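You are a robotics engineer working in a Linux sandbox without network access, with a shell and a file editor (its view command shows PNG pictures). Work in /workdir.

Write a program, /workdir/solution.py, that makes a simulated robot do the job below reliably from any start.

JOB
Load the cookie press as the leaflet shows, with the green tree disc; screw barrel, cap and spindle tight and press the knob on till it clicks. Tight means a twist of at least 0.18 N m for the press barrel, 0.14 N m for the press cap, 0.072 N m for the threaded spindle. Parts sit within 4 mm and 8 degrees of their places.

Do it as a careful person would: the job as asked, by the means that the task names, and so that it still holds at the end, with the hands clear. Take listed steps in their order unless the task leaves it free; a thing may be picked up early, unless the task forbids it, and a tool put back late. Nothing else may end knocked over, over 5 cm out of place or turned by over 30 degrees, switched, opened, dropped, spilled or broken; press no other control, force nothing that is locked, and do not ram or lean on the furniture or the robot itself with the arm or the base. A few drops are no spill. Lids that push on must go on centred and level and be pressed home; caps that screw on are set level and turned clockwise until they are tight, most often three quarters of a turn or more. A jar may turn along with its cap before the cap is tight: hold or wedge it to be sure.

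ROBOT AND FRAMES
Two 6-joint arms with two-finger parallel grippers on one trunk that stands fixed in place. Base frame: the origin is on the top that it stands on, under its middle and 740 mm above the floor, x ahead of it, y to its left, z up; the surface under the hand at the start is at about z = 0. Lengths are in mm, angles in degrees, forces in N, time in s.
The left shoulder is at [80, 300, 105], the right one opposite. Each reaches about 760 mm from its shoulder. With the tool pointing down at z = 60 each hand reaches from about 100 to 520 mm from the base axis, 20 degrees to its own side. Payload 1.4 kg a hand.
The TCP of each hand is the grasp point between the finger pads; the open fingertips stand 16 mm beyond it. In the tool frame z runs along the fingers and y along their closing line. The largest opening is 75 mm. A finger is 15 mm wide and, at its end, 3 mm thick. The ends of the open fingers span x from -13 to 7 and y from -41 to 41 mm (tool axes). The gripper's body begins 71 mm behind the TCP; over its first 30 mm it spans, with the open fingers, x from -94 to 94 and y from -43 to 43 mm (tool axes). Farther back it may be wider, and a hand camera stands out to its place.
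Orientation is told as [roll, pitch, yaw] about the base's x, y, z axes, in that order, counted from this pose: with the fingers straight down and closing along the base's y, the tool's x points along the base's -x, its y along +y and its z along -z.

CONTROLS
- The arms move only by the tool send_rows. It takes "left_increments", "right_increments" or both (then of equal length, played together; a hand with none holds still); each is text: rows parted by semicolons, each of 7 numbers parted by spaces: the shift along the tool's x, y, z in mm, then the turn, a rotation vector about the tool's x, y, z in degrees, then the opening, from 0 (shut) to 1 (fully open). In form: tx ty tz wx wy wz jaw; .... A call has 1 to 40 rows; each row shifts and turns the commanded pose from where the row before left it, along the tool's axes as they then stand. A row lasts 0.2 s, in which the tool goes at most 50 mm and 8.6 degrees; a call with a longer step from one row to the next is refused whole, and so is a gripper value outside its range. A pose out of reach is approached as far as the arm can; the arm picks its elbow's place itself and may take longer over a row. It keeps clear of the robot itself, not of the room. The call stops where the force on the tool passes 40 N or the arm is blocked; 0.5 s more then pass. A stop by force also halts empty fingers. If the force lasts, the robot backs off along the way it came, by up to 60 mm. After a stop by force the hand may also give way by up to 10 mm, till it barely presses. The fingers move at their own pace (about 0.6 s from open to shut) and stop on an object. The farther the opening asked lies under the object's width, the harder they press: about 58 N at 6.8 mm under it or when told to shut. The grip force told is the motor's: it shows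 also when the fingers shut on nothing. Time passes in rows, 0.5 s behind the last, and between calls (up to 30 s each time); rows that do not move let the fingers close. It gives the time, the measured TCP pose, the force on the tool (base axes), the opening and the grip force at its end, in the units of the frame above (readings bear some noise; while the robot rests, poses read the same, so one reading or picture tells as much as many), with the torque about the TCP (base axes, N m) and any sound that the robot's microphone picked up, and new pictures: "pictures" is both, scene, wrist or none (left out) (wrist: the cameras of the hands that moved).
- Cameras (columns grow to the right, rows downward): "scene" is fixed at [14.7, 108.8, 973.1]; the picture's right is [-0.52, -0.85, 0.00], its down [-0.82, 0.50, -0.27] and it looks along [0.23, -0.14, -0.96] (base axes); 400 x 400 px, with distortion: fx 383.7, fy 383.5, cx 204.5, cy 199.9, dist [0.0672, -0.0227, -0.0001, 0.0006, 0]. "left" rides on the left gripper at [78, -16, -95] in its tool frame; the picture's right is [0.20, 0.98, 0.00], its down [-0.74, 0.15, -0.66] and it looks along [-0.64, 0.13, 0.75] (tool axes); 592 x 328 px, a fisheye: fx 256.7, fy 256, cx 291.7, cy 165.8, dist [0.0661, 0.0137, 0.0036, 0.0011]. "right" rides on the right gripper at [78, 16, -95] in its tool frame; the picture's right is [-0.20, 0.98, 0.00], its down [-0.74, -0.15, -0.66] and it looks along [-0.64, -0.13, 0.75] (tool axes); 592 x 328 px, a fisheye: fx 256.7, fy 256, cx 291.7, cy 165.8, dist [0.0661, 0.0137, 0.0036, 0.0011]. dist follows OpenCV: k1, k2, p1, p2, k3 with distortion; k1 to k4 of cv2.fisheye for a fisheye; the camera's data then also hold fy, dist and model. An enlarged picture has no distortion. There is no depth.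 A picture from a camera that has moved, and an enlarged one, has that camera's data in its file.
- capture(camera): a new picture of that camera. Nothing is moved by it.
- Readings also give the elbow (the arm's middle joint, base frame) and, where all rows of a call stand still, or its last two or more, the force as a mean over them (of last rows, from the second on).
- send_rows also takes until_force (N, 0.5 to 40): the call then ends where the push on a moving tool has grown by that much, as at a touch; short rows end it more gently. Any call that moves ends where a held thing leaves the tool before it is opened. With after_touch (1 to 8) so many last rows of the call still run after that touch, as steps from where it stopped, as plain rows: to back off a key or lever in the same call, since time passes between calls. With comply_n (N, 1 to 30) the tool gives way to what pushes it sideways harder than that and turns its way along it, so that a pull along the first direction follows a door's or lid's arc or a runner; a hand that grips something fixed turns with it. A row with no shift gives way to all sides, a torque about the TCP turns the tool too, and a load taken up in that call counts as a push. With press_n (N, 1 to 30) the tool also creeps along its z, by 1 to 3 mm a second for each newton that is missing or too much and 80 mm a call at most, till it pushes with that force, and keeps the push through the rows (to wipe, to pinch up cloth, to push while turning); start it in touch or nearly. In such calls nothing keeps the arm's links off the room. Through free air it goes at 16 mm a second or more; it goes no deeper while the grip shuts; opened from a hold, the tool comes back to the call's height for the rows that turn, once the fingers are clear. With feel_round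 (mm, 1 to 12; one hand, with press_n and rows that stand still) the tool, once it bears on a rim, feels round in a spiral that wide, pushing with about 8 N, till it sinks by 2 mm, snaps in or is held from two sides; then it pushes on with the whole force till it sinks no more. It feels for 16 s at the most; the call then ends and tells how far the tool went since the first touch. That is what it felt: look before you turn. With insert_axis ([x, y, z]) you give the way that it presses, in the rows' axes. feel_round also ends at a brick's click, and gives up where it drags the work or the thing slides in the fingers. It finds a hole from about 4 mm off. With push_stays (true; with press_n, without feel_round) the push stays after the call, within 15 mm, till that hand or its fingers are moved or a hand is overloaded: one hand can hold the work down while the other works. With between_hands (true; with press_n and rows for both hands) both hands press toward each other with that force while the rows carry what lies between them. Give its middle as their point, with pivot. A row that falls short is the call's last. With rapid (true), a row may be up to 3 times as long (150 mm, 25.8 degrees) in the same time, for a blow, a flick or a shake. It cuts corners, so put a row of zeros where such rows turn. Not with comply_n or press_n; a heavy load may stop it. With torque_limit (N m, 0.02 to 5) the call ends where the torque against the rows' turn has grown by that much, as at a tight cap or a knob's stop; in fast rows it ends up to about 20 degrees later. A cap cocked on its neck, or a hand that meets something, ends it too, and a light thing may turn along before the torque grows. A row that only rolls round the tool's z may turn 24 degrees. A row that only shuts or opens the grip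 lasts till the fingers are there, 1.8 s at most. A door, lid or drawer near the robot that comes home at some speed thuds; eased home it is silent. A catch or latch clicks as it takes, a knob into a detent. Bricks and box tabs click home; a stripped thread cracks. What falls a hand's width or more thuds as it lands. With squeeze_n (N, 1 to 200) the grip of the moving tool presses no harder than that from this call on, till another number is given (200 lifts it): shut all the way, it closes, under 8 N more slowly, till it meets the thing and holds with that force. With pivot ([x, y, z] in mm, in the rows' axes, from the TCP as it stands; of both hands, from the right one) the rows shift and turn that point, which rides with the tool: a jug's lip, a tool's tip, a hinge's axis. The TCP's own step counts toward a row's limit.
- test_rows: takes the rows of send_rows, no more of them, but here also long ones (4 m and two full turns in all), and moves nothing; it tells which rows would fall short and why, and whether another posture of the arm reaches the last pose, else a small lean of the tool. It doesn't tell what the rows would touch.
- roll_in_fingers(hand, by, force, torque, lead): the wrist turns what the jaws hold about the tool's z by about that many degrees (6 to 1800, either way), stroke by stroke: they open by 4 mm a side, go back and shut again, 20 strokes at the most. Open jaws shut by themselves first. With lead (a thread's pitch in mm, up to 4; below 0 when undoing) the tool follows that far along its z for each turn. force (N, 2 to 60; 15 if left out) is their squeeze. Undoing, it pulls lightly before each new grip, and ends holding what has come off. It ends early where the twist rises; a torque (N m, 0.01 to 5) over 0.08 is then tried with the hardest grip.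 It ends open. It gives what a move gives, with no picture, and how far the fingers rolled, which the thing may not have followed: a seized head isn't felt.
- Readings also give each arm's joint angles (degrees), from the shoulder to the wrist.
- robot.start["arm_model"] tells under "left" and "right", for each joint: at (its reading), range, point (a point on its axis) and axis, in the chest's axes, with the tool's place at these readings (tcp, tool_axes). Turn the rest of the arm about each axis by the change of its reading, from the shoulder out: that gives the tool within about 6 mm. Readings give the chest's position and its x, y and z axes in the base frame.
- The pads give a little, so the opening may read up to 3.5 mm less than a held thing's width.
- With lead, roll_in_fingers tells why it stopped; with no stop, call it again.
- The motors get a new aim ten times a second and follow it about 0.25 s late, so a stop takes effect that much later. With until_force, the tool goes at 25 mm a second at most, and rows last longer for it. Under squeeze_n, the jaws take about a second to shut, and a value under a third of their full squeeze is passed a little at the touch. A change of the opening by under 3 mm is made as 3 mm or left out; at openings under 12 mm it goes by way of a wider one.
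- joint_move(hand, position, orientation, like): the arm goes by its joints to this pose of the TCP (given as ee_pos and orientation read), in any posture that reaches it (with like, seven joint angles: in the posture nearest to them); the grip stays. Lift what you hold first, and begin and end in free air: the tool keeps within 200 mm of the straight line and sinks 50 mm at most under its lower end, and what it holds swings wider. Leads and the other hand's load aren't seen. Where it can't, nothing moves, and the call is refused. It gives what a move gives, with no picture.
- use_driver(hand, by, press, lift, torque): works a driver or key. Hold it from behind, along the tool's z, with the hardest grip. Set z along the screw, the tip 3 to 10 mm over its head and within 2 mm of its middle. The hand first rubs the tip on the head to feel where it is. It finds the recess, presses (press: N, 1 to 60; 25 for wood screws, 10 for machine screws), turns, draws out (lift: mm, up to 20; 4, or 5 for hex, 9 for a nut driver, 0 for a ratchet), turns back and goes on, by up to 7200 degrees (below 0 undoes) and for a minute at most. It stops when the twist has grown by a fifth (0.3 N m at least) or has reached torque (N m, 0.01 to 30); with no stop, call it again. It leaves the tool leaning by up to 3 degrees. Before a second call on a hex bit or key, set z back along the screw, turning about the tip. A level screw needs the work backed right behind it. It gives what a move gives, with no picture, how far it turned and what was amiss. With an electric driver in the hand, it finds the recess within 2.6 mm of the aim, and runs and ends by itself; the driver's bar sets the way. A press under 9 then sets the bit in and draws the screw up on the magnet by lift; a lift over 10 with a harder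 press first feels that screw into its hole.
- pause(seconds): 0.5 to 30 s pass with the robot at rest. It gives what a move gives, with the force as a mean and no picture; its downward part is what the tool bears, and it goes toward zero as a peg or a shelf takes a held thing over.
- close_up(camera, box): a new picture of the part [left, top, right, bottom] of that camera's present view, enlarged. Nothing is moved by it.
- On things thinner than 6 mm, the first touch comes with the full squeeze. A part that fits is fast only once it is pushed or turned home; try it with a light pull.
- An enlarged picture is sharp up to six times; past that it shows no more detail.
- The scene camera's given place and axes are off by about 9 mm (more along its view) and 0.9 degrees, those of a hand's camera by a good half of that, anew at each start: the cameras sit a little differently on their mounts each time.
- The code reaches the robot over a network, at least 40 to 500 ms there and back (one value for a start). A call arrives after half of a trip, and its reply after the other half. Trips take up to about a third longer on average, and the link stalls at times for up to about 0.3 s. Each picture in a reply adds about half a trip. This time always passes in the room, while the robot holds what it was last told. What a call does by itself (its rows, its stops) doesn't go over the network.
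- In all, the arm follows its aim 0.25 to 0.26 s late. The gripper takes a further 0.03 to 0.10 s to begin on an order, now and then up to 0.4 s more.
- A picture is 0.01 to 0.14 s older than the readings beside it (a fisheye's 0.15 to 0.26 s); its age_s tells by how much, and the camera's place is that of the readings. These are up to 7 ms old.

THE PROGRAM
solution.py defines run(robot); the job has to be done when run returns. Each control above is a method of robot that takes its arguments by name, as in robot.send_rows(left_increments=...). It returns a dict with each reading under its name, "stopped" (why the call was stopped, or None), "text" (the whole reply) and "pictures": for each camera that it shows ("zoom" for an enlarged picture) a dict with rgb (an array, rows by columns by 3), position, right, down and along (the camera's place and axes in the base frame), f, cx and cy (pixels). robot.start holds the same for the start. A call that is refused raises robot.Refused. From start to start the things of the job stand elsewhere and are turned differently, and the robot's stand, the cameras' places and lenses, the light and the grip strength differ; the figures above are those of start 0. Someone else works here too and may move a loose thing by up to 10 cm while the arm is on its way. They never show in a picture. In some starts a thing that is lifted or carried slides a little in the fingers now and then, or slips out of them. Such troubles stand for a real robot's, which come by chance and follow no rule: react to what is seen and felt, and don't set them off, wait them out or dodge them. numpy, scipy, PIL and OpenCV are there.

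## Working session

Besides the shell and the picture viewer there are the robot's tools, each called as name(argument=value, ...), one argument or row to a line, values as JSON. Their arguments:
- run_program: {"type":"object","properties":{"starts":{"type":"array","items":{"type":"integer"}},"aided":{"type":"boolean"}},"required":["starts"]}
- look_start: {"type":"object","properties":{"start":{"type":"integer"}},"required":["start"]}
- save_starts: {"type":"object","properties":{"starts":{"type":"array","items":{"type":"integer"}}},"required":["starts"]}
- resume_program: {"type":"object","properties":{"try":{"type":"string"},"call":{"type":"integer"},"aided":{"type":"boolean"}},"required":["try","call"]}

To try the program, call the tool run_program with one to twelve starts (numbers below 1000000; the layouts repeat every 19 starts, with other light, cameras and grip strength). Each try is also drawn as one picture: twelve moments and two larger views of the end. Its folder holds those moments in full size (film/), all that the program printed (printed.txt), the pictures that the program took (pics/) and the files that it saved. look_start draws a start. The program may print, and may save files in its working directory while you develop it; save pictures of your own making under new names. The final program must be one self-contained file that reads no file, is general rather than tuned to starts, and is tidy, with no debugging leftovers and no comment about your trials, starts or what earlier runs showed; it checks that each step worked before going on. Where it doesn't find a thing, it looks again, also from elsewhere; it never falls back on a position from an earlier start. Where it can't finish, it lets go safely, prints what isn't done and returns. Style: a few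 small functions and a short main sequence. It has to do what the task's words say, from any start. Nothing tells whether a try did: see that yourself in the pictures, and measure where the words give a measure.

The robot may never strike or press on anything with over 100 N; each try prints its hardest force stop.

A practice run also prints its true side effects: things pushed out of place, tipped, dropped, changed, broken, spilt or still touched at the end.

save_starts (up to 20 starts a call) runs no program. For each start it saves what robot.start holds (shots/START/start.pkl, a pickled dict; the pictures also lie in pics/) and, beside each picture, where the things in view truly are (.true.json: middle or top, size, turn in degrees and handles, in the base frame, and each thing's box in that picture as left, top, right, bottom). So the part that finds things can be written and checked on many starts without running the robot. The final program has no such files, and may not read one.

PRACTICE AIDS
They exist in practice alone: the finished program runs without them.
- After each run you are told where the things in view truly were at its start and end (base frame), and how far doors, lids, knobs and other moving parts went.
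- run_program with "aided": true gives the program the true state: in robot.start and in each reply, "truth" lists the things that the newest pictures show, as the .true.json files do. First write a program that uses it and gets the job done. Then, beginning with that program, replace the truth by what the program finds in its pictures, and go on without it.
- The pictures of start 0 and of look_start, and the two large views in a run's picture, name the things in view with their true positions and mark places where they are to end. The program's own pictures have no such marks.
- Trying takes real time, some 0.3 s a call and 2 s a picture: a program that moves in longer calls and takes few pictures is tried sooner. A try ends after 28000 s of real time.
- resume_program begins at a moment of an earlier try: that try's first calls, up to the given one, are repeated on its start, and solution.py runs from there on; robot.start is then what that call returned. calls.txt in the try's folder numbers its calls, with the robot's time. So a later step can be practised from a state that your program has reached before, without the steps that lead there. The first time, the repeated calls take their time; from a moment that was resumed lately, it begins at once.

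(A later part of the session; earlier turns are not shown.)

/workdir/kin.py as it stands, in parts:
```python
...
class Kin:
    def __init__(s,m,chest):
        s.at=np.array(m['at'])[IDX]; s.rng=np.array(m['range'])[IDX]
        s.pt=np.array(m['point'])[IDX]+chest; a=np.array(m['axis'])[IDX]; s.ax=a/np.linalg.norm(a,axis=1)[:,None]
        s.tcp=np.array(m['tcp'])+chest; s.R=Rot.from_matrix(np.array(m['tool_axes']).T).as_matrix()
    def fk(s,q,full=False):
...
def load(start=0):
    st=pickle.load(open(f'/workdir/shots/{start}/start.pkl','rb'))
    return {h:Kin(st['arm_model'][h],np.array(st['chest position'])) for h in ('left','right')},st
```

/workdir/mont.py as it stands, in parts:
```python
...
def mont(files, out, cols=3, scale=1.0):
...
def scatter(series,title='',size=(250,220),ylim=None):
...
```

View /workdir/tmp/c.png

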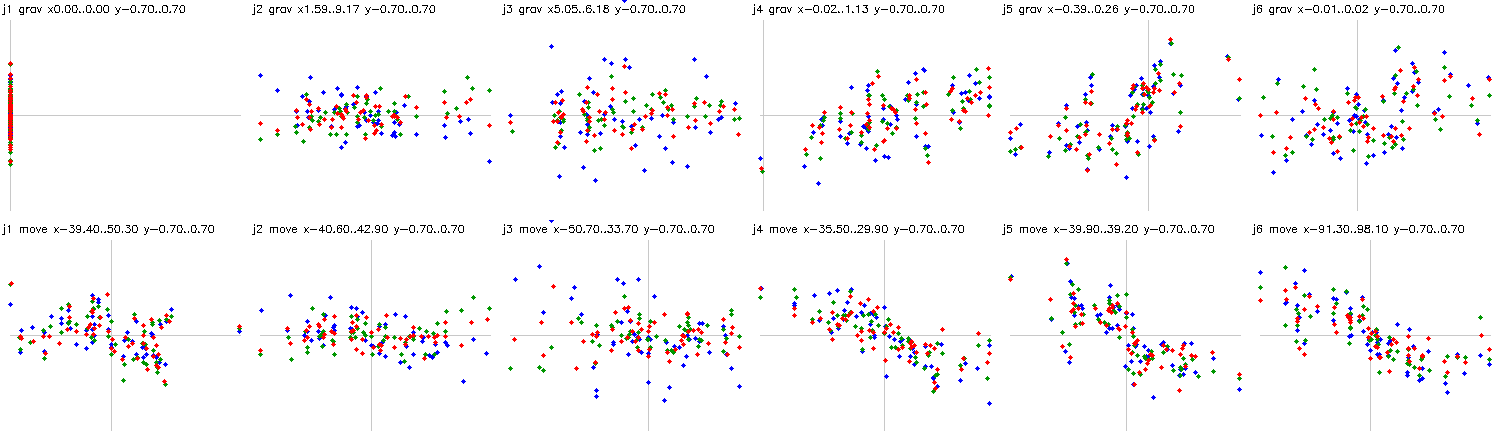

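```bash
cd /workdir; mkdir -p src; cat > src/a_geom.py <<'EOF'
"""Loads a cookie press with two arms, as its leaflet shows.

The hand cameras first calibrate the arms and survey the table. Every part is round, so its
place is found by fitting its turned outline to the edges in a picture. Lengths are in mm,
angles in degrees, poses are 4 x 4 matrices in the base frame.
"""
import itertools
from collections import namedtuple

import cv2
import numpy as np
from scipy import ndimage
from scipy.spatial.transform import Rotation

X, Y, UP = np.eye(3)
HANGING = np.diag([-1.0, 1.0, -1.0])    # the tool's axes with the fingers straight down


class Trouble(Exception):
    """A step did not work."""


# ---------------------------------------------------------------- geometry

def norm(v):
    return np.linalg.norm(v, axis=-1)


def unit(v):
    return v / (norm(v)[..., None] + 1e-12)


def turn(vector):
    return Rotation.from_rotvec(vector, degrees=True).as_matrix()


def turn_of(matrix):
    return Rotation.from_matrix(matrix).as_rotvec(degrees=True)


def angle(a, b):
    return np.degrees(np.arctan2(norm(np.cross(a, b)), np.sum(a * b, -1)))


def pose(point=(0, 0, 0), axes=np.eye(3)):
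    point = np.asarray(point, float)
    out = np.zeros(np.broadcast_shapes(point.shape[:-1], axes.shape[:-2]) + (4, 4))
    out[..., :3, :3], out[..., :3, 3], out[..., 3, 3] = axes, point, 1
    return out


def carry(frame, points):
    """Points given in a frame, told in the frame that it stands in."""
    return points @ np.swapaxes(frame[..., :3, :3], -1, -2) + (
        frame[:3, 3] if frame.ndim == 2 else frame[..., None, :3, 3])


def swing(point, vector):
    """The motion that turns by a rotation vector about a point."""
    axes = turn(vector)
    return pose(point - axes @ point, axes)


def across(axis):
    """Two directions square to an axis and to each other."""
    u = unit(np.cross(Y if abs(axis[1]) < 0.9 else UP, axis))
    return u, np.cross(axis, u)


def facing(yaw, pitch=0.0, lean=0.0):
    """Tool axes: the fingers point down, then out by pitch and aside by lean, toward yaw."""
    return turn(yaw * UP) @ turn(lean * X) @ turn(-pitch * Y) @ HANGING


class Linkage:
    """An arm's kinematics, for many postures at once."""
    JOINTS = [0, 1, 3, 4, 5, 6]

    def __init__(self, model, chest):
        self.home, self.limits, points, axes = (
            np.array(model[key])[self.JOINTS] for key in ("at", "range", "point", "axis"))
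        self.points, self.axes = points + chest, unit(axes)
        self.tool = pose(np.add(model["tcp"], chest), turn(turn_of(np.array(model["tool_axes"]).T)))

    def forward(self, q):
        """The tool's pose, and a point on each joint's axis with its direction."""
        frame, points, axes = np.eye(4), [], []
        for j in range(6):
            frame = frame @ swing(self.points[j], (q[..., j, None] - self.home[j]) * self.axes[j])
            axes.append(frame[..., :3, :3] @ self.axes[j])
            points.append(frame[..., :3, :3] @ self.points[j] + frame[..., :3, 3])
        return frame @ self.tool, np.stack(points, -2), np.stack(axes, -2)

    def inverse(self, goal):
        """Joint angles for tool poses, and how many degrees they keep from the joints' ends."""
        q = np.zeros(goal.shape[:-2] + (6,)) + self.home
        wrist = goal[..., :3, :] @ np.linalg.solve(self.tool, np.append(self.points[5], 1))
        out = wrist - self.points[0]
        heading = np.degrees(np.arctan2(out[..., 1], out[..., 0]))
        q[..., 0] = heading * self.axes[0, 2]
        side = turn(heading[..., None] * UP) @ Y
        roll = np.arctan2(np.sum(goal[..., :3, 0] * side, -1), np.sum(goal[..., :3, 1] * side, -1))
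        q[..., 5] = -np.degrees(roll) * self.axes[5, 2] * -1
        for _ in range(25):
            tool, points, axes = self.forward(q)
            twist = turn_of(goal[..., :3, :3] @ np.swapaxes(tool[..., :3, :3], -1, -2))
            miss = np.concatenate([goal[..., :3, 3] - tool[..., :3, 3], 3 * twist], -1)
            if norm(miss).max() < 0.01:
                break
            lever = np.radians(np.cross(axes, tool[..., None, :3, 3] - points))
            slope = np.concatenate([lever, 3 * axes], -1)
            step = np.linalg.solve(slope @ np.swapaxes(slope, -1, -2) + 0.02 * np.eye(6),
                                   slope @ miss[..., None])[..., 0]
            q = q + step * 20 / np.maximum(20, norm(step))[..., None]
        room = np.minimum(q - self.limits[:, 0], self.limits[:, 1] - q).min(-1)
        return q, np.where(norm(miss) < 0.5, room, -90.0)


EOF
cat > src/b_cam.py <<'EOF'
# ---------------------------------------------------------------- cameras

class View:
    """A hand camera's picture with the posture that it was taken in."""

    def __init__(self, arm, picture):
        self.arm, self.q, self.width, self.rgb = arm, arm.q, arm.width, picture["rgb"]
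        self.focus = np.array([picture["f"], picture.get("fy", picture["f"])])
        self.centre = np.array([picture["cx"], picture["cy"]])
        self.fisheye = picture["dist"] if picture.get("model") == "fisheye" else None
        self.place()

    def place(self):
        self.tool = self.arm.links.forward(self.q + self.arm.offsets)[0]
        self.frame = self.tool @ self.arm.mount
        self.eye = self.frame[:3, 3]

    def bend(self, off_axis):
        return np.polyval(np.append(self.fisheye[::-1], 1), off_axis ** 2)

    def project(self, points):
        local = (points - self.eye) @ self.frame[:3, :3]
        side = norm(local[..., :2]) + 1e-9
        off_axis = np.arctan2(side, local[..., 2])
        if self.fisheye is None:
            radius = np.tan(np.minimum(off_axis, 1.5))
        else:
            radius = off_axis * self.bend(off_axis)
        return self.centre + self.focus * local[..., :2] * (radius / side)[..., None]

    def rays(self, pixels):
        """Directions of sight in the camera's own axes."""
        flat = (pixels - self.centre) / self.focus
        radius = norm(flat)[..., None]
        off_axis = np.arctan(radius)
        if self.fisheye is not None:
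            for _ in range(12):
                off_axis = radius / self.bend(off_axis)
        return np.concatenate([unit(flat) * np.sin(off_axis), np.cos(off_axis)], -1)

    def inside(self, pixels, border=2):
        return np.all((pixels > border) & (pixels < np.array(self.rgb.shape[1::-1]) - 1 - border), -1)


EOF
cat > src/c_calib.py <<'EOF'
# ---------------------------------------------------------------- calibration

FINGERTIPS = np.array([[1.5, -38.6, 16.0], [1.5, 38.6, 16.0]])     # open, in the tool's frame


def matched_rays(views):
    """For pairs of views, the rays to the features that both show."""
    sift, matcher = cv2.SIFT_create(900, contrastThreshold=0.015), cv2.BFMatcher()
    features = []
    for view in views:
        points, looks = sift.detectAndCompute(cv2.cvtColor(view.rgb, cv2.COLOR_RGB2GRAY), None)
        features.append((view.rays(np.array([p.pt for p in points]) - 0.25), looks))
    for i, j in itertools.combinations(range(len(views)), 2):
        pairs = [(m.queryIdx, m.trainIdx) for m, rival in matcher.knnMatch(features[i][1], features[j][1], k=2)
                 if m.distance < 0.72 * rival.distance]
        pairs = np.array(pairs, int).reshape(-1, 2)
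        a, b = features[i][0][pairs[:, 0]], features[j][0][pairs[:, 1]]
        moved = angle(a, b) > 1
        if moved.sum() >= 15:
            yield i, j, a[moved], b[moved]


def fingertip_rays(views):
    """Rays to the tips of the open fingers, which stay dark and in place while the hand moves."""
    view, zoom = views[0], 4
    grey = np.percentile([v.rgb[..., 0] for v in views], 75, axis=0).astype(np.float32)
    grey = cv2.resize(grey, None, fx=zoom, fy=zoom, interpolation=cv2.INTER_CUBIC)
    rays = []
    for tip in FINGERTIPS:
        end, root = view.project(carry(view.tool, np.array([tip, tip - 15 * UP])))
        corner = ((end - 40) * zoom).astype(int)
        patch = grey[corner[1]:corner[1] + 80 * zoom, corner[0]:corner[0] + 80 * zoom]
        dark = patch < (np.percentile(patch, 4) + np.median(patch)) / 2
        labels = ndimage.label(dark)[0]
        finger = labels == np.bincount(labels[-1][labels[-1] > 0], minlength=1).argmax()
        pixels = (np.argwhere(finger)[:, ::-1] + corner + 0.5) / zoom - 0.5
        reach = pixels @ unit(end - root)
        rays.append(view.rays(pixels[reach > reach.max() - 1.2].mean(0)))
    return np.array(rays)


def calibrate(arms, views):
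    """Finds each arm's joint offsets and camera mount, such that all views agree.

    The unknowns are six offsets and six mount errors an arm, and each view's play in the joints.
    """
    pairs = list(matched_rays(views))
    if len(pairs) < 2 * len(views):
        raise Trouble("the hand cameras show too little to calibrate the arms by")
    tips = [fingertip_rays([v for v in views if v.arm is arm]) for arm in arms]
    mounts = [arm.mount for arm in arms]
    spread = np.concatenate([[1.5, 0.7, 1, 2.5, 2.5, 2.5, 5, 5, 5, 0.5, 0.5, 0.5]] * len(arms)
                            + [[0.12, 0.08, 0.1, 0.2, 0.2, 0.2]] * len(views))
    owner = [arms.index(view.arm) for view in views]
    columns = [np.r_[12 * k:12 * k + 12, 12 * len(arms) + 6 * i + np.arange(6)] for i, k in enumerate(owner)]

    def mount(k, x):
        return pose(mounts[k][:3, 3] + x[..., 6:9], turn(x[..., 9:12]) @ mounts[k][:3, :3])

    def nudged(x):
        return x + 1e-3 * np.eye(len(x) + 1, len(x), -1)

    def add(where, misses, tolerance, weight):
        slope = (misses[1:] - misses[0]) / 1e-3
        weighted = slope * weight / (1 + (misses[0] / tolerance) ** 2) ** 2
        np.add.at(curvature, np.ix_(where, where), weighted @ slope.T)
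        np.add.at(gradient, where, weighted @ misses[0])

    x = np.zeros(len(spread))
    for tolerance in np.r_[np.geomspace(4, 0.2, 12), 0.2, 0.2]:
        curvature, gradient = np.diag(spread ** -2), x / spread ** 2
        frames = []
        for view, k, where in zip(views, owner, columns):
            y = nudged(x[where])
            frames.append(view.arm.links.forward(view.q + y[:, :6] + y[:, 12:])[0] @ mount(k, y))
        for i, j, a, b in pairs:
            one, other = frames[i][np.r_[0:19, [0] * 18]], frames[j][np.r_[[0] * 19, 1:19]]
            base = unit(other[:, None, :3, 3] - one[:, None, :3, 3])
            a, b = a @ np.swapaxes(one[:, :3, :3], 1, 2), b @ np.swapaxes(other[:, :3, :3], 1, 2)
            gap = np.sum(np.cross(a, b) * base, -1) / np.hypot(norm(np.cross(a, base)), norm(np.cross(b, base)))
            add(np.r_[columns[i], columns[j]], np.degrees(gap), tolerance, 0.3 / tolerance ** 2)
        for k, seen in enumerate(tips):
            where = np.arange(12 * k, 12 * k + 12)
            expected = unit(carry(np.linalg.inv(mount(k, nudged(x[where]))), FINGERTIPS))
            add(where, np.degrees(expected - seen).reshape(13, -1), 10 * tolerance, TIPW)
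        x -= np.linalg.solve(curvature, gradient)
    for k, arm in enumerate(arms):
        arm.offsets, arm.mount = x[12 * k:12 * k + 6], mount(k, x[12 * k:12 * k + 12])
    for i, view in enumerate(views):
        view.q = view.q + x[columns[i][12:]]
        view.place()


TIPW = 40
EOF
cat > build.sh <<'EOF'
cat /workdir/src/*.py > /workdir/core.py
EOF
sh build.sh; cat > t_calib.py <<'EOF'
import pickle, time, numpy as np, core
from core import *
np.set_printoptions(precision=2,suppress=True,linewidth=200)
class A:
    def __init__(s,st,h):
        s.name=h; s.links=Linkage(st['arm_model'][h],np.array(st['chest position'])); s.offsets=np.zeros(6); s.read(st)
        c=st['pictures'][h]; s.mount=np.linalg.inv(s.rd)@pose(c['position'],turn(turn_of(np.array([c['right'],c['down'],c['along']]).T))); s.m0=s.mount
    def read(s,r):
        s.rd=pose(r[s.name+'_ee_pos'],Rotation.from_euler('xyz',r[s.name+'_orientation'],degrees=True).as_matrix()@HANGING)
        s.q,room=s.links.inverse(s.rd); s.width=r[s.name+'_grip_width']
        assert np.abs(s.q-np.array(r[s.name+'_joint angles'])[Linkage.JOINTS]).max()<1,(s.q,r[s.name+'_joint angles'])
if __name__=='__main__':
  core.TIPW=0; core.fingertip_rays=lambda v:np.zeros((2,3))
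  for run in ('runs/005_start2','runs/005_start8','runs/005_start11'):
    L=pickle.load(open(run+'/log.pkl','rb')); st=L[-1]; ref=None
    for sel in (range(0,26,1),range(0,7),range(7,14),range(14,21)):
        arms=[A(st,'left'),A(st,'right')]; views=[]
        for a in arms:
            rs=[r for r in L[:-1] if a.name in r.get('pictures',{})]
            for i in sel: a.read(rs[i]); views.append(View(a,rs[i]['pictures'][a.name]))
        t=time.time(); calibrate(arms,views)
        out=[]
        for a in arms:
            q,_=a.links.inverse(pose([230,0,30],facing(-55 if a.name=='left' else 55)))
            F=a.links.forward(q+a.offsets)[0]@a.mount
            out.append(np.r_[carry(F,np.array([0,0,140.])),turn_of(F[:3,:3]@(a.links.forward(q)[0]@a.m0)[:3,:3].T)])
            if ref is None: print(a.offsets,(a.mount-a.m0)[:3,3],turn_of(a.mount[:3,:3]@a.m0[:3,:3].T))
        if ref is None: ref=np.array(out)
        print(round(time.time()-t,1),(np.array(out)-ref).ravel())
EOF
OMP_NUM_THREADS=1 python3 t_calib.py
```

```text
[ 0.81 -0.09 -0.61 -0.35 -3.13  3.37] [ 0.21 -0.48 -6.61] [-0.81  0.14 -0.12]
[-2.02 -0.12  0.37  3.14  0.29 -1.21] [ 7.02  7.15 -2.25] [-0.59 -0.52 -0.18]
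27.9 [0. 0. 0. 0. 0. 0. 0. 0. 0. 0. 0. 0.]
2.6 [-0.44 -0.54  0.61  0.09 -0.17  0.01 -0.21  0.28  1.09  0.02 -0.09  0.01]
2.8 [ 0.36  1.92 -4.23  0.19  0.41 -0.1  -0.8  -0.02 -4.43  0.02  0.24 -0.28]
2.6 [ 0.29  0.99 -1.37 -0.   -0.04 -0.06 -0.23  0.24 -0.46  0.08  0.19 -0.09]
[ 1.13  0.5  -0.29  1.18  1.19  0.15] [ 6.29  1.04 -5.37] [-0.11  0.03 -0.05]
[-1.14  0.47  0.38  2.7  -0.96 -1.72] [ 4.19  0.44 -4.98] [-0.07 -0.43 -0.07]
30.2 [0. 0. 0. 0. 0. 0. 0. 0. 0. 0. 0. 0.]
2.7 [-0.22  0.36  0.02 -0.04 -0.17  0.22 -0.22  0.48 -0.03 -0.04 -0.01  0.22]
2.4 [ 0.1  -1.08 -1.49  0.09  0.   -0.24  0.3  -0.17 -1.36  0.15 -0.07 -0.19]
2.8 [-0.57  0.54  0.96 -0.09 -0.11  0.01 -1.28  0.55  0.88 -0.05 -0.01  0.25]
[ 1.7   0.07 -0.13 -1.07 -1.01  0.24] [-0.08  1.81  3.87] [-0.7  -0.19 -0.05]
[-0.94 -0.14  0.3   3.7   3.34 -0.61] [-9.26  1.7   5.7 ] [-0.25 -0.22 -0.09]
27.1 [0. 0. 0. 0. 0. 0. 0. 0. 0. 0. 0. 0.]
2.3 [-1.59 -1.56  2.03  0.14 -0.07 -0.16 -1.25 -1.09  4.01  0.05  0.06 -0.08]
2.4 [ 0.79 -0.26 -0.07  0.08  0.07 -0.1   0.68 -0.57  0.22  0.13  0.05 -0.06]
2.4 [-0.5  -0.67  2.94 -0.01 -0.04 -0.08 -1.18 -0.    2.1   0.09 -0.15  0.25]
```

```bash
cd /workdir; cat > t_stiff.py <<'EOF'
from t_calib import *
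import re
from mont import *
S=[[] for _ in range(6)]
for run in ('runs/005_start2','runs/005_start8','runs/005_start11'):
    L=pickle.load(open(run+'/log.pkl','rb')); st=L[-1]; D=[];T=[]
    for r,l in zip(L,open(run+'/printed.txt')):
        h=l.split()[0]; a=A(st,h); a.read(r)
        g=[np.array(x.replace(',',' ').split(),float) for x in re.findall(r'\[([^\]]*)\]',l)]
        qc,_=a.links.inverse(pose(g[0],turn(-g[2])@a.rd[:3,:3]))
        tool,P,Ax=a.links.forward(a.q)
        tau=np.cross(Ax,tool[:3,3]-P)@np.array(r[h+'_mean force'] if h+'_mean force' in r else g[3])/1000+Ax@g[4]
        D.append(a.q-qc);T.append(tau)
    D=np.array(D);T=np.array(T)
    for j in range(6): S[j].append((D[:,j],T[:,j]))
    print('Nm/rad',[(round(np.degrees(np.polyfit(D[:,j],T[:,j],1)[0]),1),round(np.corrcoef(D[:,j],T[:,j])[0,1],2)) for j in range(6)])
mont([scatter(s,f'j{i+1}') for i,s in enumerate(S)],'tmp/c.png',6)
EOF
OMP_NUM_THREADS=1 python3 t_stiff.py | sed 's/np.float64//g'
```

```text
Nm/rad [((4.4), (0.07)), ((-38.4), (-0.36)), ((78.5), (0.34)), ((-21.6), (-0.25)), ((6.5), (0.55)), ((6.0), (0.62))]
Nm/rad [((5.3), (0.08)), ((-29.3), (-0.38)), ((60.6), (0.32)), ((-24.5), (-0.24)), ((6.7), (0.43)), ((5.9), (0.56))]
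Nm/rad [((-3.8), (-0.06)), ((-50.4), (-0.49)), ((121.9), (0.47)), ((-31.0), (-0.31)), ((6.4), (0.5)), ((5.6), (0.59))]
```

View /workdir/tmp/c.png

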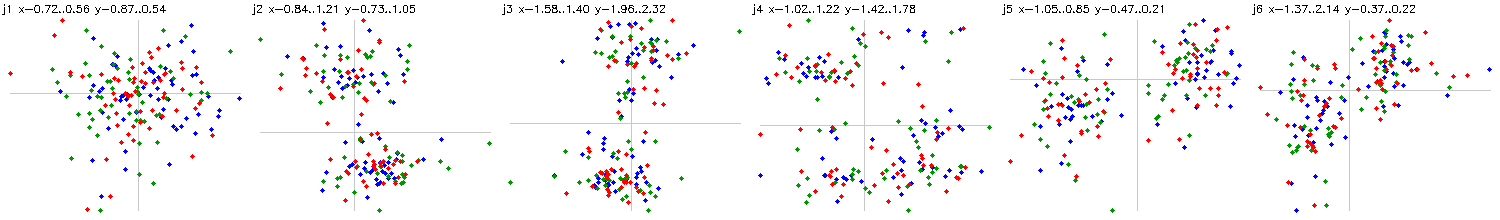

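```bash
cd /workdir; cat > t_design.py <<'EOF'
from t_calib import *
st=pickle.load(open('shots/0/start.pkl','rb')); a=A(st,'left'); b=A(st,'right'); rng=np.random.default_rng(0)
for x in (a,b): print(x.links.axes[5], x.links.inverse(pose([300,x.links.points[0,1],100],facing(100)))[0])
def J(q):
    T,P,Ax=a.links.forward(q); c=(T@a.mount)[:3,3]
    Jq=np.r_[np.radians(np.cross(Ax,c-P)).T,Ax.T]
    Jm=np.zeros((6,6)); Jm[:3,:3]=T[:3,:3]; Jm[3:,3:]=T[:3,:3]
    Jg=np.zeros((6,7)); Jg[:3,:3]=np.eye(3); Jg[:3,3:6]=np.radians(np.cross(np.eye(3),c-[200,0,250])).T; Jg[3:,3:6]=np.eye(3); Jg[:3,6]=(c-[200,0,250])/100
    return Jq,np.c_[Jq,Jm,Jg]
def info(q):
    Jq,Jf=J(q); C=Jq@np.diag(np.array([.12,.08,.1,.2,.2,.2])**2)@Jq.T+np.diag([.3**2]*3+[.06**2]*3); return Jf.T@np.linalg.solve(C,Jf)
Q=lambda s:a.links.inverse(pose(s[:3],facing(*s[3:])))
H0=np.diag(np.array([1.5,.7,1,2.5,2.5,2.5,.8,.8,.8,.5,.5,.5, 9,9,9,.2,9,.2,.3])**-2.)
fixed=[(320,300,160,0,0,0),(215,280,165,-10,0,0),(250,130,165,-20,0,0)]
tests=[J(Q(s)[0])[1][:,:12] for s in [(230,0,30,-55,0,0),(230,0,110,20,0,0),(230,0,110,-130,0,0),(230,0,200,-50,30,0),(350,100,30,0,0,0),(230,0,100,-50,55,0)]]
pool=[]
while len(pool)<1200:
    s=(rng.integers(16,31)*10,rng.integers(0,34)*10,rng.integers(16,28)*10,rng.integers(-20,10)*5,rng.integers(0,9)*5,rng.integers(-6,7)*5)
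    T=pose(s[:3],facing(*s[3:])); C=T@a.mount; d=C[:3,2]
    if np.hypot(s[0]-60,s[1]-300)<200 or C[2,3]<190 or carry(T,np.array([-94,0,-71]))[0]>400 or np.hypot(*C[:2,3])<130 or np.hypot(C[0,3]-60,C[1,3]-300)<110: continue
    if angle(d,unit(np.array([400,0,50])-C[:3,3]))>33: continue
    q,room=Q(s)
    if room>6: pool.append((s,info(q)))
def cost(H): C=np.linalg.inv(H)[:12,:12]; return np.mean([np.diag(t@C@t.T) for t in tests],0)
w=np.array([1,1,1,10,10,4])
Hf=H0+sum(info(Q(s)[0]) for s in fixed); print([Q(s)[1] for s in fixed])
for n in (3,4,5):
    sel=list(range(n))
    for it in range(3):
        for k in range(n):
            H=Hf+sum(pool[i][1] for j,i in enumerate(sel) if j!=k); sel[k]=int(np.argmin([cost(H+p[1])@w for p in pool]))
    print(n,np.sqrt(cost(Hf+sum(pool[i][1] for i in sel))))
    for i in sel: print('   ',[int(v) for v in pool[i][0]],Q(pool[i][0])[0])
EOF
OMP_NUM_THREADS=1 python3 t_design.py
```

```text
[-0.01  0.01  1.  ] [-10.57  -7.47 117.29  70.19  90.    89.43]
[ 0.01  0.01 -1.  ] [ 10.56  -7.47 117.27  70.2   90.   -89.44]
[array(4.15), array(1.47), array(3.2)]
3 [1.09 0.99 1.09 0.17 0.17 0.22]
    [160, 30, 170, -65, 20, 30] [ 86.89   1.87  96.83  71.39 124.3   13.42]
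    [210, 150, 270, -85, 35, 15] [ 42.49 -28.61  96.1   76.93  76.62 -42.96]
    [220, 120, 270, 25, 15, -30] [ 39.71 -25.14  96.06  75.89  91.59  68.28]
4 [1.05 0.84 0.87 0.15 0.15 0.22]
    [220, 30, 170, -100, 5, 25] [ 73.58   1.49  96.46  65.68 109.77 -30.4 ]
    [160, 80, 270, -45, 35, 0] [ 71.94 -18.26  88.75  77.54 105.06  22.6 ]
    [260, 330, 270, -55, 35, 25] [-19.7  -33.23  99.86  80.2   62.49 -74.36]
    [220, 160, 190, 0, 40, -30] [ 35.62 -49.56 130.55  50.68  93.62  45.14]
5 [1.   0.78 0.82 0.14 0.14 0.22]
    [160, 30, 170, -65, 20, 30] [ 86.89   1.87  96.83  71.39 124.3   13.42]
    [250, 0, 270, 5, 10, -25] [48.83  6.3  67.95 79.59 83.95 57.46]
    [220, 160, 190, 0, 40, -30] [ 35.62 -49.56 130.55  50.68  93.62  45.14]
    [260, 330, 270, -55, 35, 25] [-19.7  -33.23  99.86  80.2   62.49 -74.36]
    [230, 170, 270, -90, 15, 30] [ 57.02 -25.28  95.53  79.91 105.32 -41.13]
```

```bash
cd /workdir; sed -i 's/q\[..., 5\] = -np.degrees(roll) \* self.axes\[5, 2\] \* -1/q[..., 5] = -np.degrees(roll) * self.axes[5, 2]/' src/a_geom.py
cat > src/d_arm.py <<'EOF'
# ---------------------------------------------------------------- arms

class Arm:
    """One arm. Its poses are true ones: the joint offsets are taken off on the way to the motors."""

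    def __init__(self, robot, name):
        self.robot, self.name, self.side = robot, name, 1 if name == "left" else -1
        self.links = Linkage(robot.start["arm_model"][name], np.array(robot.start["chest position"]))
        self.offsets, self.jaw = np.zeros(6), 1.0
        self.read(robot.start)
        self.order = self.reading
        picture = robot.start["pictures"][name]
        axes = turn(turn_of(np.array([picture[key] for key in ("right", "down", "along")]).T))
        self.mount = np.linalg.inv(self.reading) @ pose(picture["position"], axes)
        self.lens = picture

    def read(self, reply):
        def value(key):
            return np.array(reply[f"{self.name}_{key}"])
        axes = Rotation.from_euler("xyz", value("orientation"), degrees=True).as_matrix() @ HANGING
        self.reply, self.reading = reply, pose(value("ee_pos"), axes)
        self.q = self.links.inverse(self.reading)[0]
        self.width, self.force, self.moment = float(value("grip_width")), value("force"), value("moment")

    @property
    def tool(self):
        """Where the tool is."""
        return self.links.forward(self.q + self.offsets)[0]

    @property
    def aim(self):
        """Where the tool was last told to be."""
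        return self.links.forward(self.links.inverse(self.order)[0] + self.offsets)[0]

    def joints(self, goals):
        """The motor angles for true poses, and their room to the joints' ends."""
        q, room = self.links.inverse(goals)
        q = q - self.offsets
        ends = np.minimum(q - self.links.limits[:, 0], self.links.limits[:, 1] - q).min(-1)
        return q, np.where(room > -90, ends, room)

    def play(self, postures, rest=0, **options):
        """Sends postures as rows. False if the arm was stopped or fell short on the way."""
        orders = list(self.links.forward(np.reshape(postures, (-1, 6)))[0]) if len(postures) else [self.order]
        orders += orders[-1:] * rest
        for first in range(0, len(orders), 40):
            rows = []
            for order in orders[first:first + 40]:
                step, self.order = np.linalg.inv(self.order) @ order, order
                rows.append(" ".join(f"{v:.3f}" for v in (*step[:3, 3], *turn_of(step[:3, :3]), self.jaw)))
            self.read(self.robot.send_rows(**{f"{self.name}_increments": ";".join(rows)}, **options))
            if self.reply["stopped"] or "out of reach" in self.reply["text"]:
                self.order = self.reading
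                return False
        return True

    def paced(self, path, pace):
        """Postures along path(0..1), no farther apart than pace mm and 7.5 degrees."""
        tools = self.links.forward(path(np.linspace(0, 1, 13)[:, None]))[0]
        steps = np.linalg.inv(tools[:-1]) @ tools[1:]
        rows = 12 * max(norm(steps[:, :3, 3]).max() / pace, norm(turn_of(steps[:, :3, :3])).max() / 7.5)
        return path(np.linspace(0, 1, int(rows) + 2)[1:, None])

    def arc(self, start, goal, pace=35):
        """Postures from one pose to another, straight in the joints."""
        a, b = self.joints(np.array([start, goal]))[0]
        return self.paced(lambda t: a + t * (b - a), pace)

    def line(self, start, goal, pace=20):
        """Postures from one pose to another, straight in space."""
        shift, twist = goal[:3, 3] - start[:3, 3], turn_of(goal[:3, :3] @ start[:3, :3].T)
        return self.paced(
            lambda t: self.joints(pose(start[:3, 3] + t * shift, turn(t * twist) @ start[:3, :3]))[0], pace)

    def look(self):
        return View(self, self.robot.capture(camera=self.name)["pictures"][self.name])

    def zoom(self, points, margin=12):
        """An enlarged picture of the part of the view that holds these points."""
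        pixels = View(self, self.lens).project(points)
        middle, half = (pixels.max(0) + pixels.min(0)) / 2, np.ptp(pixels, axis=0).max() / 2 + margin
        size = np.array(self.lens["rgb"].shape[1::-1])
        half = min(max(half, 45), size.min() / 2)
        middle = np.clip(middle, half, size - half)
        box = [int(v) for v in (*(middle - half), *(middle + half))]
        return View(self, self.robot.close_up(camera=self.name, box=box)["pictures"]["zoom"])


EOF
cat > src/m_survey.py <<'EOF'
# ---------------------------------------------------------------- survey

# For the left arm, mirrored for the right: the tool's x, y, z, yaw, pitch and lean.
LOOKOUTS = [(320, 300, 160, 0, 0, 0), (215, 280, 160, -10, 3, 0), (250, 130, 160, -20, 0, 0),
            (220, 30, 170, -100, 5, 25), (160, 80, 270, -45, 35, 0), (220, 160, 190, 0, 40, -30),
            (260, 330, 270, -55, 35, 25)]
PARKING = (230, 340, 210, 5, 20, 0)


def station(arm, x, y, z, yaw, pitch, lean):
    return pose([x, y * arm.side, z], facing(yaw * arm.side, pitch, lean * arm.side))


def tour(arm):
    """Pictures from all of an arm's lookouts."""
    arm.play(arm.line(arm.aim, pose([-10, 0, 150 - arm.aim[2, 3]]) @ arm.aim))
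    views = []
    for lookout in LOOKOUTS:
        arm.play(arm.arc(arm.aim, station(arm, *lookout)), rest=3, pictures="wrist")
        views.append(View(arm, arm.reply["pictures"][arm.name]))
    arm.play(arm.arc(arm.aim, station(arm, *PARKING)))
    return views


EOF
sh build.sh
cat > dev.py <<'EOF'
"""dev harness: logs every call to log.txt and keeps replies in log.pkl"""
import sys; sys.path.insert(0,'/workdir')
import pickle, time, traceback, numpy as np
import core
from core import *
np.set_printoptions(precision=2,suppress=True,linewidth=220)
F=None
def log(*a):
    global F
    if F is None: F=open('log.txt','w')
    print(*a,file=F,flush=True)
def extra(r): return [l for l in r['text'].split('\n') if not l.startswith(('left_','right_','chest','clock')) and 'allow a turn' not in l and 'times; it has' not in l]
def short(n): return n.replace('press ','').replace('chilled ','').replace('threaded ','').replace('nose ','').replace(' log','').replace('tree ','')
def truth(r): return {short(t['name']):t for t in r.get('truth',[])}
class Spy:
    def __init__(s,robot): s.robot=robot; s.start=robot.start; s.Refused=robot.Refused; s.n=0; s.clock=0; s.truth=truth(robot.start)
    def __getattr__(s,name):
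        def call(**kw):
            r=getattr(s.robot,name)(**kw); s.n+=1; s.clock=r.get('clock',s.clock); s.truth.update(truth(r))
            h=[k[:-11] for k in kw if k.endswith('_increments')] or ([kw['hand']] if 'hand' in kw else [])
            o={k:v for k,v in kw.items() if not k.endswith('_increments') and k!='pictures'}
            if h:
                h=h[0]; n=kw.get(h+'_increments','').count(';')+1
                log(f' #{s.n} {s.clock} {h[0]} n{n}',o or '',r[h+'_ee_pos'],r[h+'_orientation'],'F',r.get(h+'_mean force',r[h+'_force']),r[h+'_moment'],'w',r[h+'_grip_width'],r[h+'_finger_force'],r['stopped'] or '',extra(r) or '')
            return r
        return call
def freeze(v):
    d=dict(v.__dict__); a=d.pop('arm'); d['name']=a.name; d['offsets']=a.offsets; d['mount']=a.mount; return d
def thaw(d,arm=None):
    v=View.__new__(View); v.__dict__.update(d); v.arm=arm; return v
EOF
cat > solution.py <<'EOF'
import sys; sys.path.insert(0,'/workdir')
from dev import *
def run(robot):
    robot=Spy(robot)
    arms=[Arm(robot,'left'),Arm(robot,'right')]
    views=[v for a in arms for v in tour(a)]
    pickle.dump(([freeze(v) for v in views],robot.start),open('survey.pkl','wb'))
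EOF
```

```text
(no output)
```

run_program(
  starts=[0,3,6],
)

```text
start 0: the program ran to its end; ended at 52 s after 18 calls; force stops 0; side effects: none; picture: runs/006_start0/film.png
truly, at the start (base frame, mm): press nose ring middle [188.0, -46.0, 11.0], turned -93.0 degrees; tree disc middle [187.0, 185.0, 23.0], turned -93.0 degrees; chilled dough log middle [274.0, 195.0, 47.0], turned -150.0 degrees; piston middle [202.0, -168.0, 19.0], turned 47.0 degrees; press barrel middle [382.0, 75.0, 24.0], turned 2.0 degrees; press cap middle [303.0, -167.0, 21.0], turned 50.0 degrees; threaded spindle middle [290.0, -250.0, 62.0], turned -90.0 degrees; press knob middle [141.0, -249.0, 18.0], turned -30.0 degrees; parts board middle [240.0, -200.0, 18.0], turned -90.0 degrees; disc board middle [242.0, 182.0, 11.0], turned -93.0 degrees; star disc middle [190.0, 247.0, 23.0], turned -93.0 degrees; cross disc middle [183.0, 123.0, 23.0], turned -93.0 degrees; leaflet middle [498.0, -2.0, 133.0], turned -91.0 degrees; chip cookie middle [807.0, -150.0, 119.0], turned -83.0 degrees
truly, at the end (base frame, mm): press nose ring middle [188.0, -46.0, 11.0], turned -93.0 degrees; tree disc middle [187.0, 185.0, 23.0], turned -93.0 degrees; chilled dough log middle [274.0, 195.0, 47.0], turned -150.0 degrees; piston middle [202.0, -168.0, 19.0], turned 47.0 degrees; press barrel middle [382.0, 75.0, 24.0], turned 2.0 degrees; press cap middle [303.0, -167.0, 21.0], turned 50.0 degrees; threaded spindle middle [290.0, -250.0, 62.0], turned -90.0 degrees; press knob middle [141.0, -249.0, 18.0], turned -30.0 degrees; star disc middle [190.0, 247.0, 23.0], turned -93.0 degrees; parts board middle [240.0, -200.0, 18.0], turned -90.0 degrees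; disc board middle [242.0, 182.0, 11.0], turned -93.0 degrees; cross disc middle [183.0, 123.0, 23.0], turned -93.0 degrees; leaflet middle [498.0, -2.0, 133.0], turned -91.0 degrees

start 3: the program ran to its end; ended at 48 s after 18 calls; force stops 0; side effects: none; picture: runs/006_start3/film.png
truly, at the start (base frame, mm): press nose ring middle [257.0, -38.0, 11.0], turned -100.0 degrees; tree disc middle [235.0, 160.0, 23.0], turned -90.0 degrees; chilled dough log middle [457.0, 194.0, 19.0], turned -97.0 degrees; piston middle [261.0, -146.0, 19.0], turned 110.0 degrees; press barrel middle [329.0, 90.0, 32.0], turned 157.0 degrees; press cap middle [352.0, -150.0, 21.0], turned 178.0 degrees; threaded spindle middle [340.0, -241.0, 62.0], turned -91.0 degrees; press knob middle [213.0, -238.0, 18.0], turned -111.0 degrees; parts board middle [290.0, -190.0, 18.0], turned -91.0 degrees; star disc middle [235.0, 222.0, 23.0], turned -90.0 degrees; disc board middle [290.0, 160.0, 11.0], turned -90.0 degrees; leaflet middle [544.0, -62.0, 133.0], turned -89.0 degrees; cross disc middle [235.0, 98.0, 23.0], turned -90.0 degrees
truly, at the end (base frame, mm): press nose ring middle [257.0, -38.0, 11.0], turned -100.0 degrees; tree disc middle [235.0, 160.0, 23.0], turned -90.0 degrees; chilled dough log middle [457.0, 194.0, 19.0], turned -97.0 degrees; piston middle [261.0, -146.0, 19.0], turned 110.0 degrees; press barrel middle [329.0, 90.0, 32.0], turned 157.0 degrees; press cap middle [352.0, -150.0, 21.0], turned 178.0 degrees; threaded spindle middle [340.0, -241.0, 62.0], turned -91.0 degrees; press knob middle [213.0, -238.0, 18.0], turned -111.0 degrees; star disc middle [235.0, 222.0, 23.0], turned -90.0 degrees; parts board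 middle [290.0, -190.0, 18.0], turned -91.0 degrees; disc board middle [290.0, 160.0, 11.0], turned -90.0 degrees; cross disc middle [235.0, 98.0, 23.0], turned -90.0 degrees; leaflet middle [544.0, -62.0, 133.0], turned -89.0 degrees

start 6: the program ran to its end; ended at 46 s after 18 calls; force stops 0; side effects: none; picture: runs/006_start6/film.png
truly, at the start (base frame, mm): press nose ring middle [263.0, -42.0, 11.0], turned -66.0 degrees; tree disc middle [241.0, 177.0, 23.0], turned -107.0 degrees; chilled dough log middle [421.0, 127.0, 40.0], turned 3.0 degrees; piston middle [293.0, -125.0, 19.0], turned 145.0 degrees; press barrel middle [303.0, 141.0, 32.0], turned 155.0 degrees; press cap middle [369.0, -138.0, 21.0], turned -171.0 degrees; threaded spindle middle [340.0, -250.0, 62.0], turned -90.0 degrees; press knob middle [270.0, -219.0, 18.0], turned 160.0 degrees; star disc middle [260.0, 236.0, 23.0], turned -107.0 degrees; parts board middle [290.0, -200.0, 18.0], turned -90.0 degrees; disc board middle [294.0, 160.0, 11.0], turned -107.0 degrees; cross disc middle [223.0, 117.0, 23.0], turned -107.0 degrees; leaflet middle [529.0, -35.0, 133.0], turned -91.0 degrees
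truly, at the end (base frame, mm): press nose ring middle [263.0, -42.0, 11.0], turned -66.0 degrees; tree disc middle [241.0, 177.0, 23.0], turned -107.0 degrees; chilled dough log middle [421.0, 127.0, 40.0], turned 3.0 degrees; piston middle [293.0, -125.0, 19.0], turned 145.0 degrees; press barrel middle [303.0, 141.0, 32.0], turned 155.0 degrees; press cap middle [369.0, -138.0, 21.0], turned -171.0 degrees; threaded spindle middle [340.0, -250.0, 62.0], turned -90.0 degrees; press knob middle [270.0, -219.0, 18.0], turned 160.0 degrees; star disc middle [260.0, 236.0, 23.0], turned -107.0 degrees; parts board middle [290.0, -200.0, 18.0], turned -90.0 degrees; disc board middle [294.0, 160.0, 11.0], turned -107.0 degrees; cross disc middle [223.0, 117.0, 23.0], turned -107.0 degrees; leaflet middle [529.0, -35.0, 133.0], turned -91.0 degrees
```

```bash
cd /workdir; cut -c1-250 runs/006_start0/log.txt | grep -v "w 75.0 0.[0-9]  $"; ls -l --time-style=full-iso runs/006*/survey.pkl; python3 mont.py tmp/a.png 3 0.9 $(ls runs/006_start3/pics/*_left.png | tail -7) $(ls runs/006_start3/pics/*_right.png | sed -n 3,4p)
```

```text
-rw-r--r-- 1 agent agent 9815756 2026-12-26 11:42:47.288942469 +0000 runs/006_start0/survey.pkl
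-rw-r--r-- 1 agent agent 9815757 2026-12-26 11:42:45.332942557 +0000 runs/006_start3/survey.pkl
-rw-r--r-- 1 agent agent 9815755 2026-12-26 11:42:44.328942602 +0000 runs/006_start6/survey.pkl
```

View /workdir/tmp/a.png

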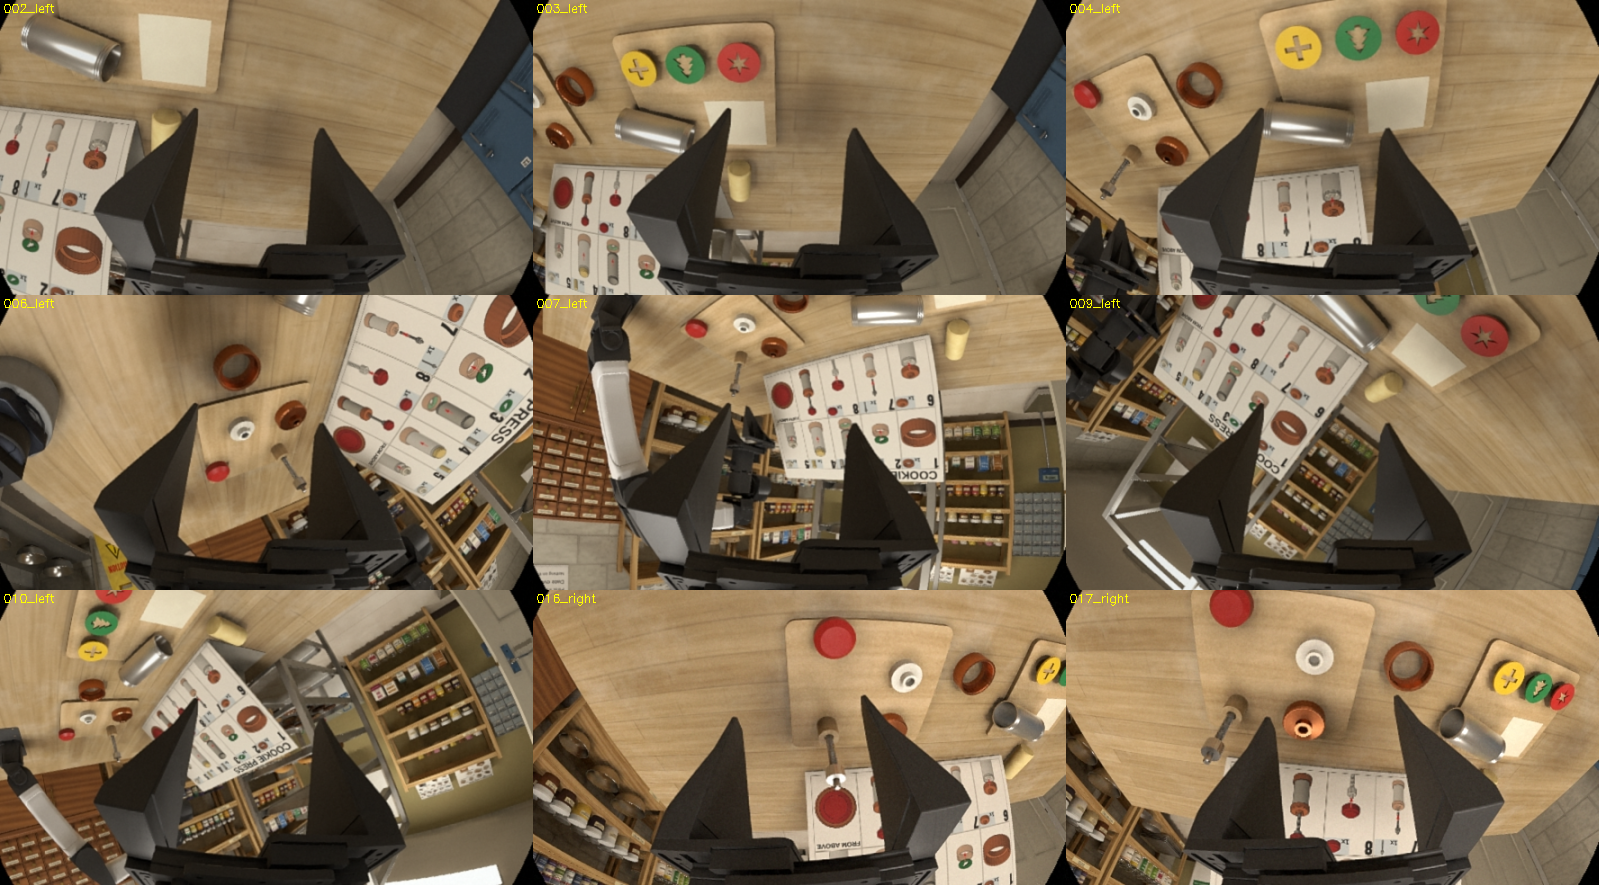

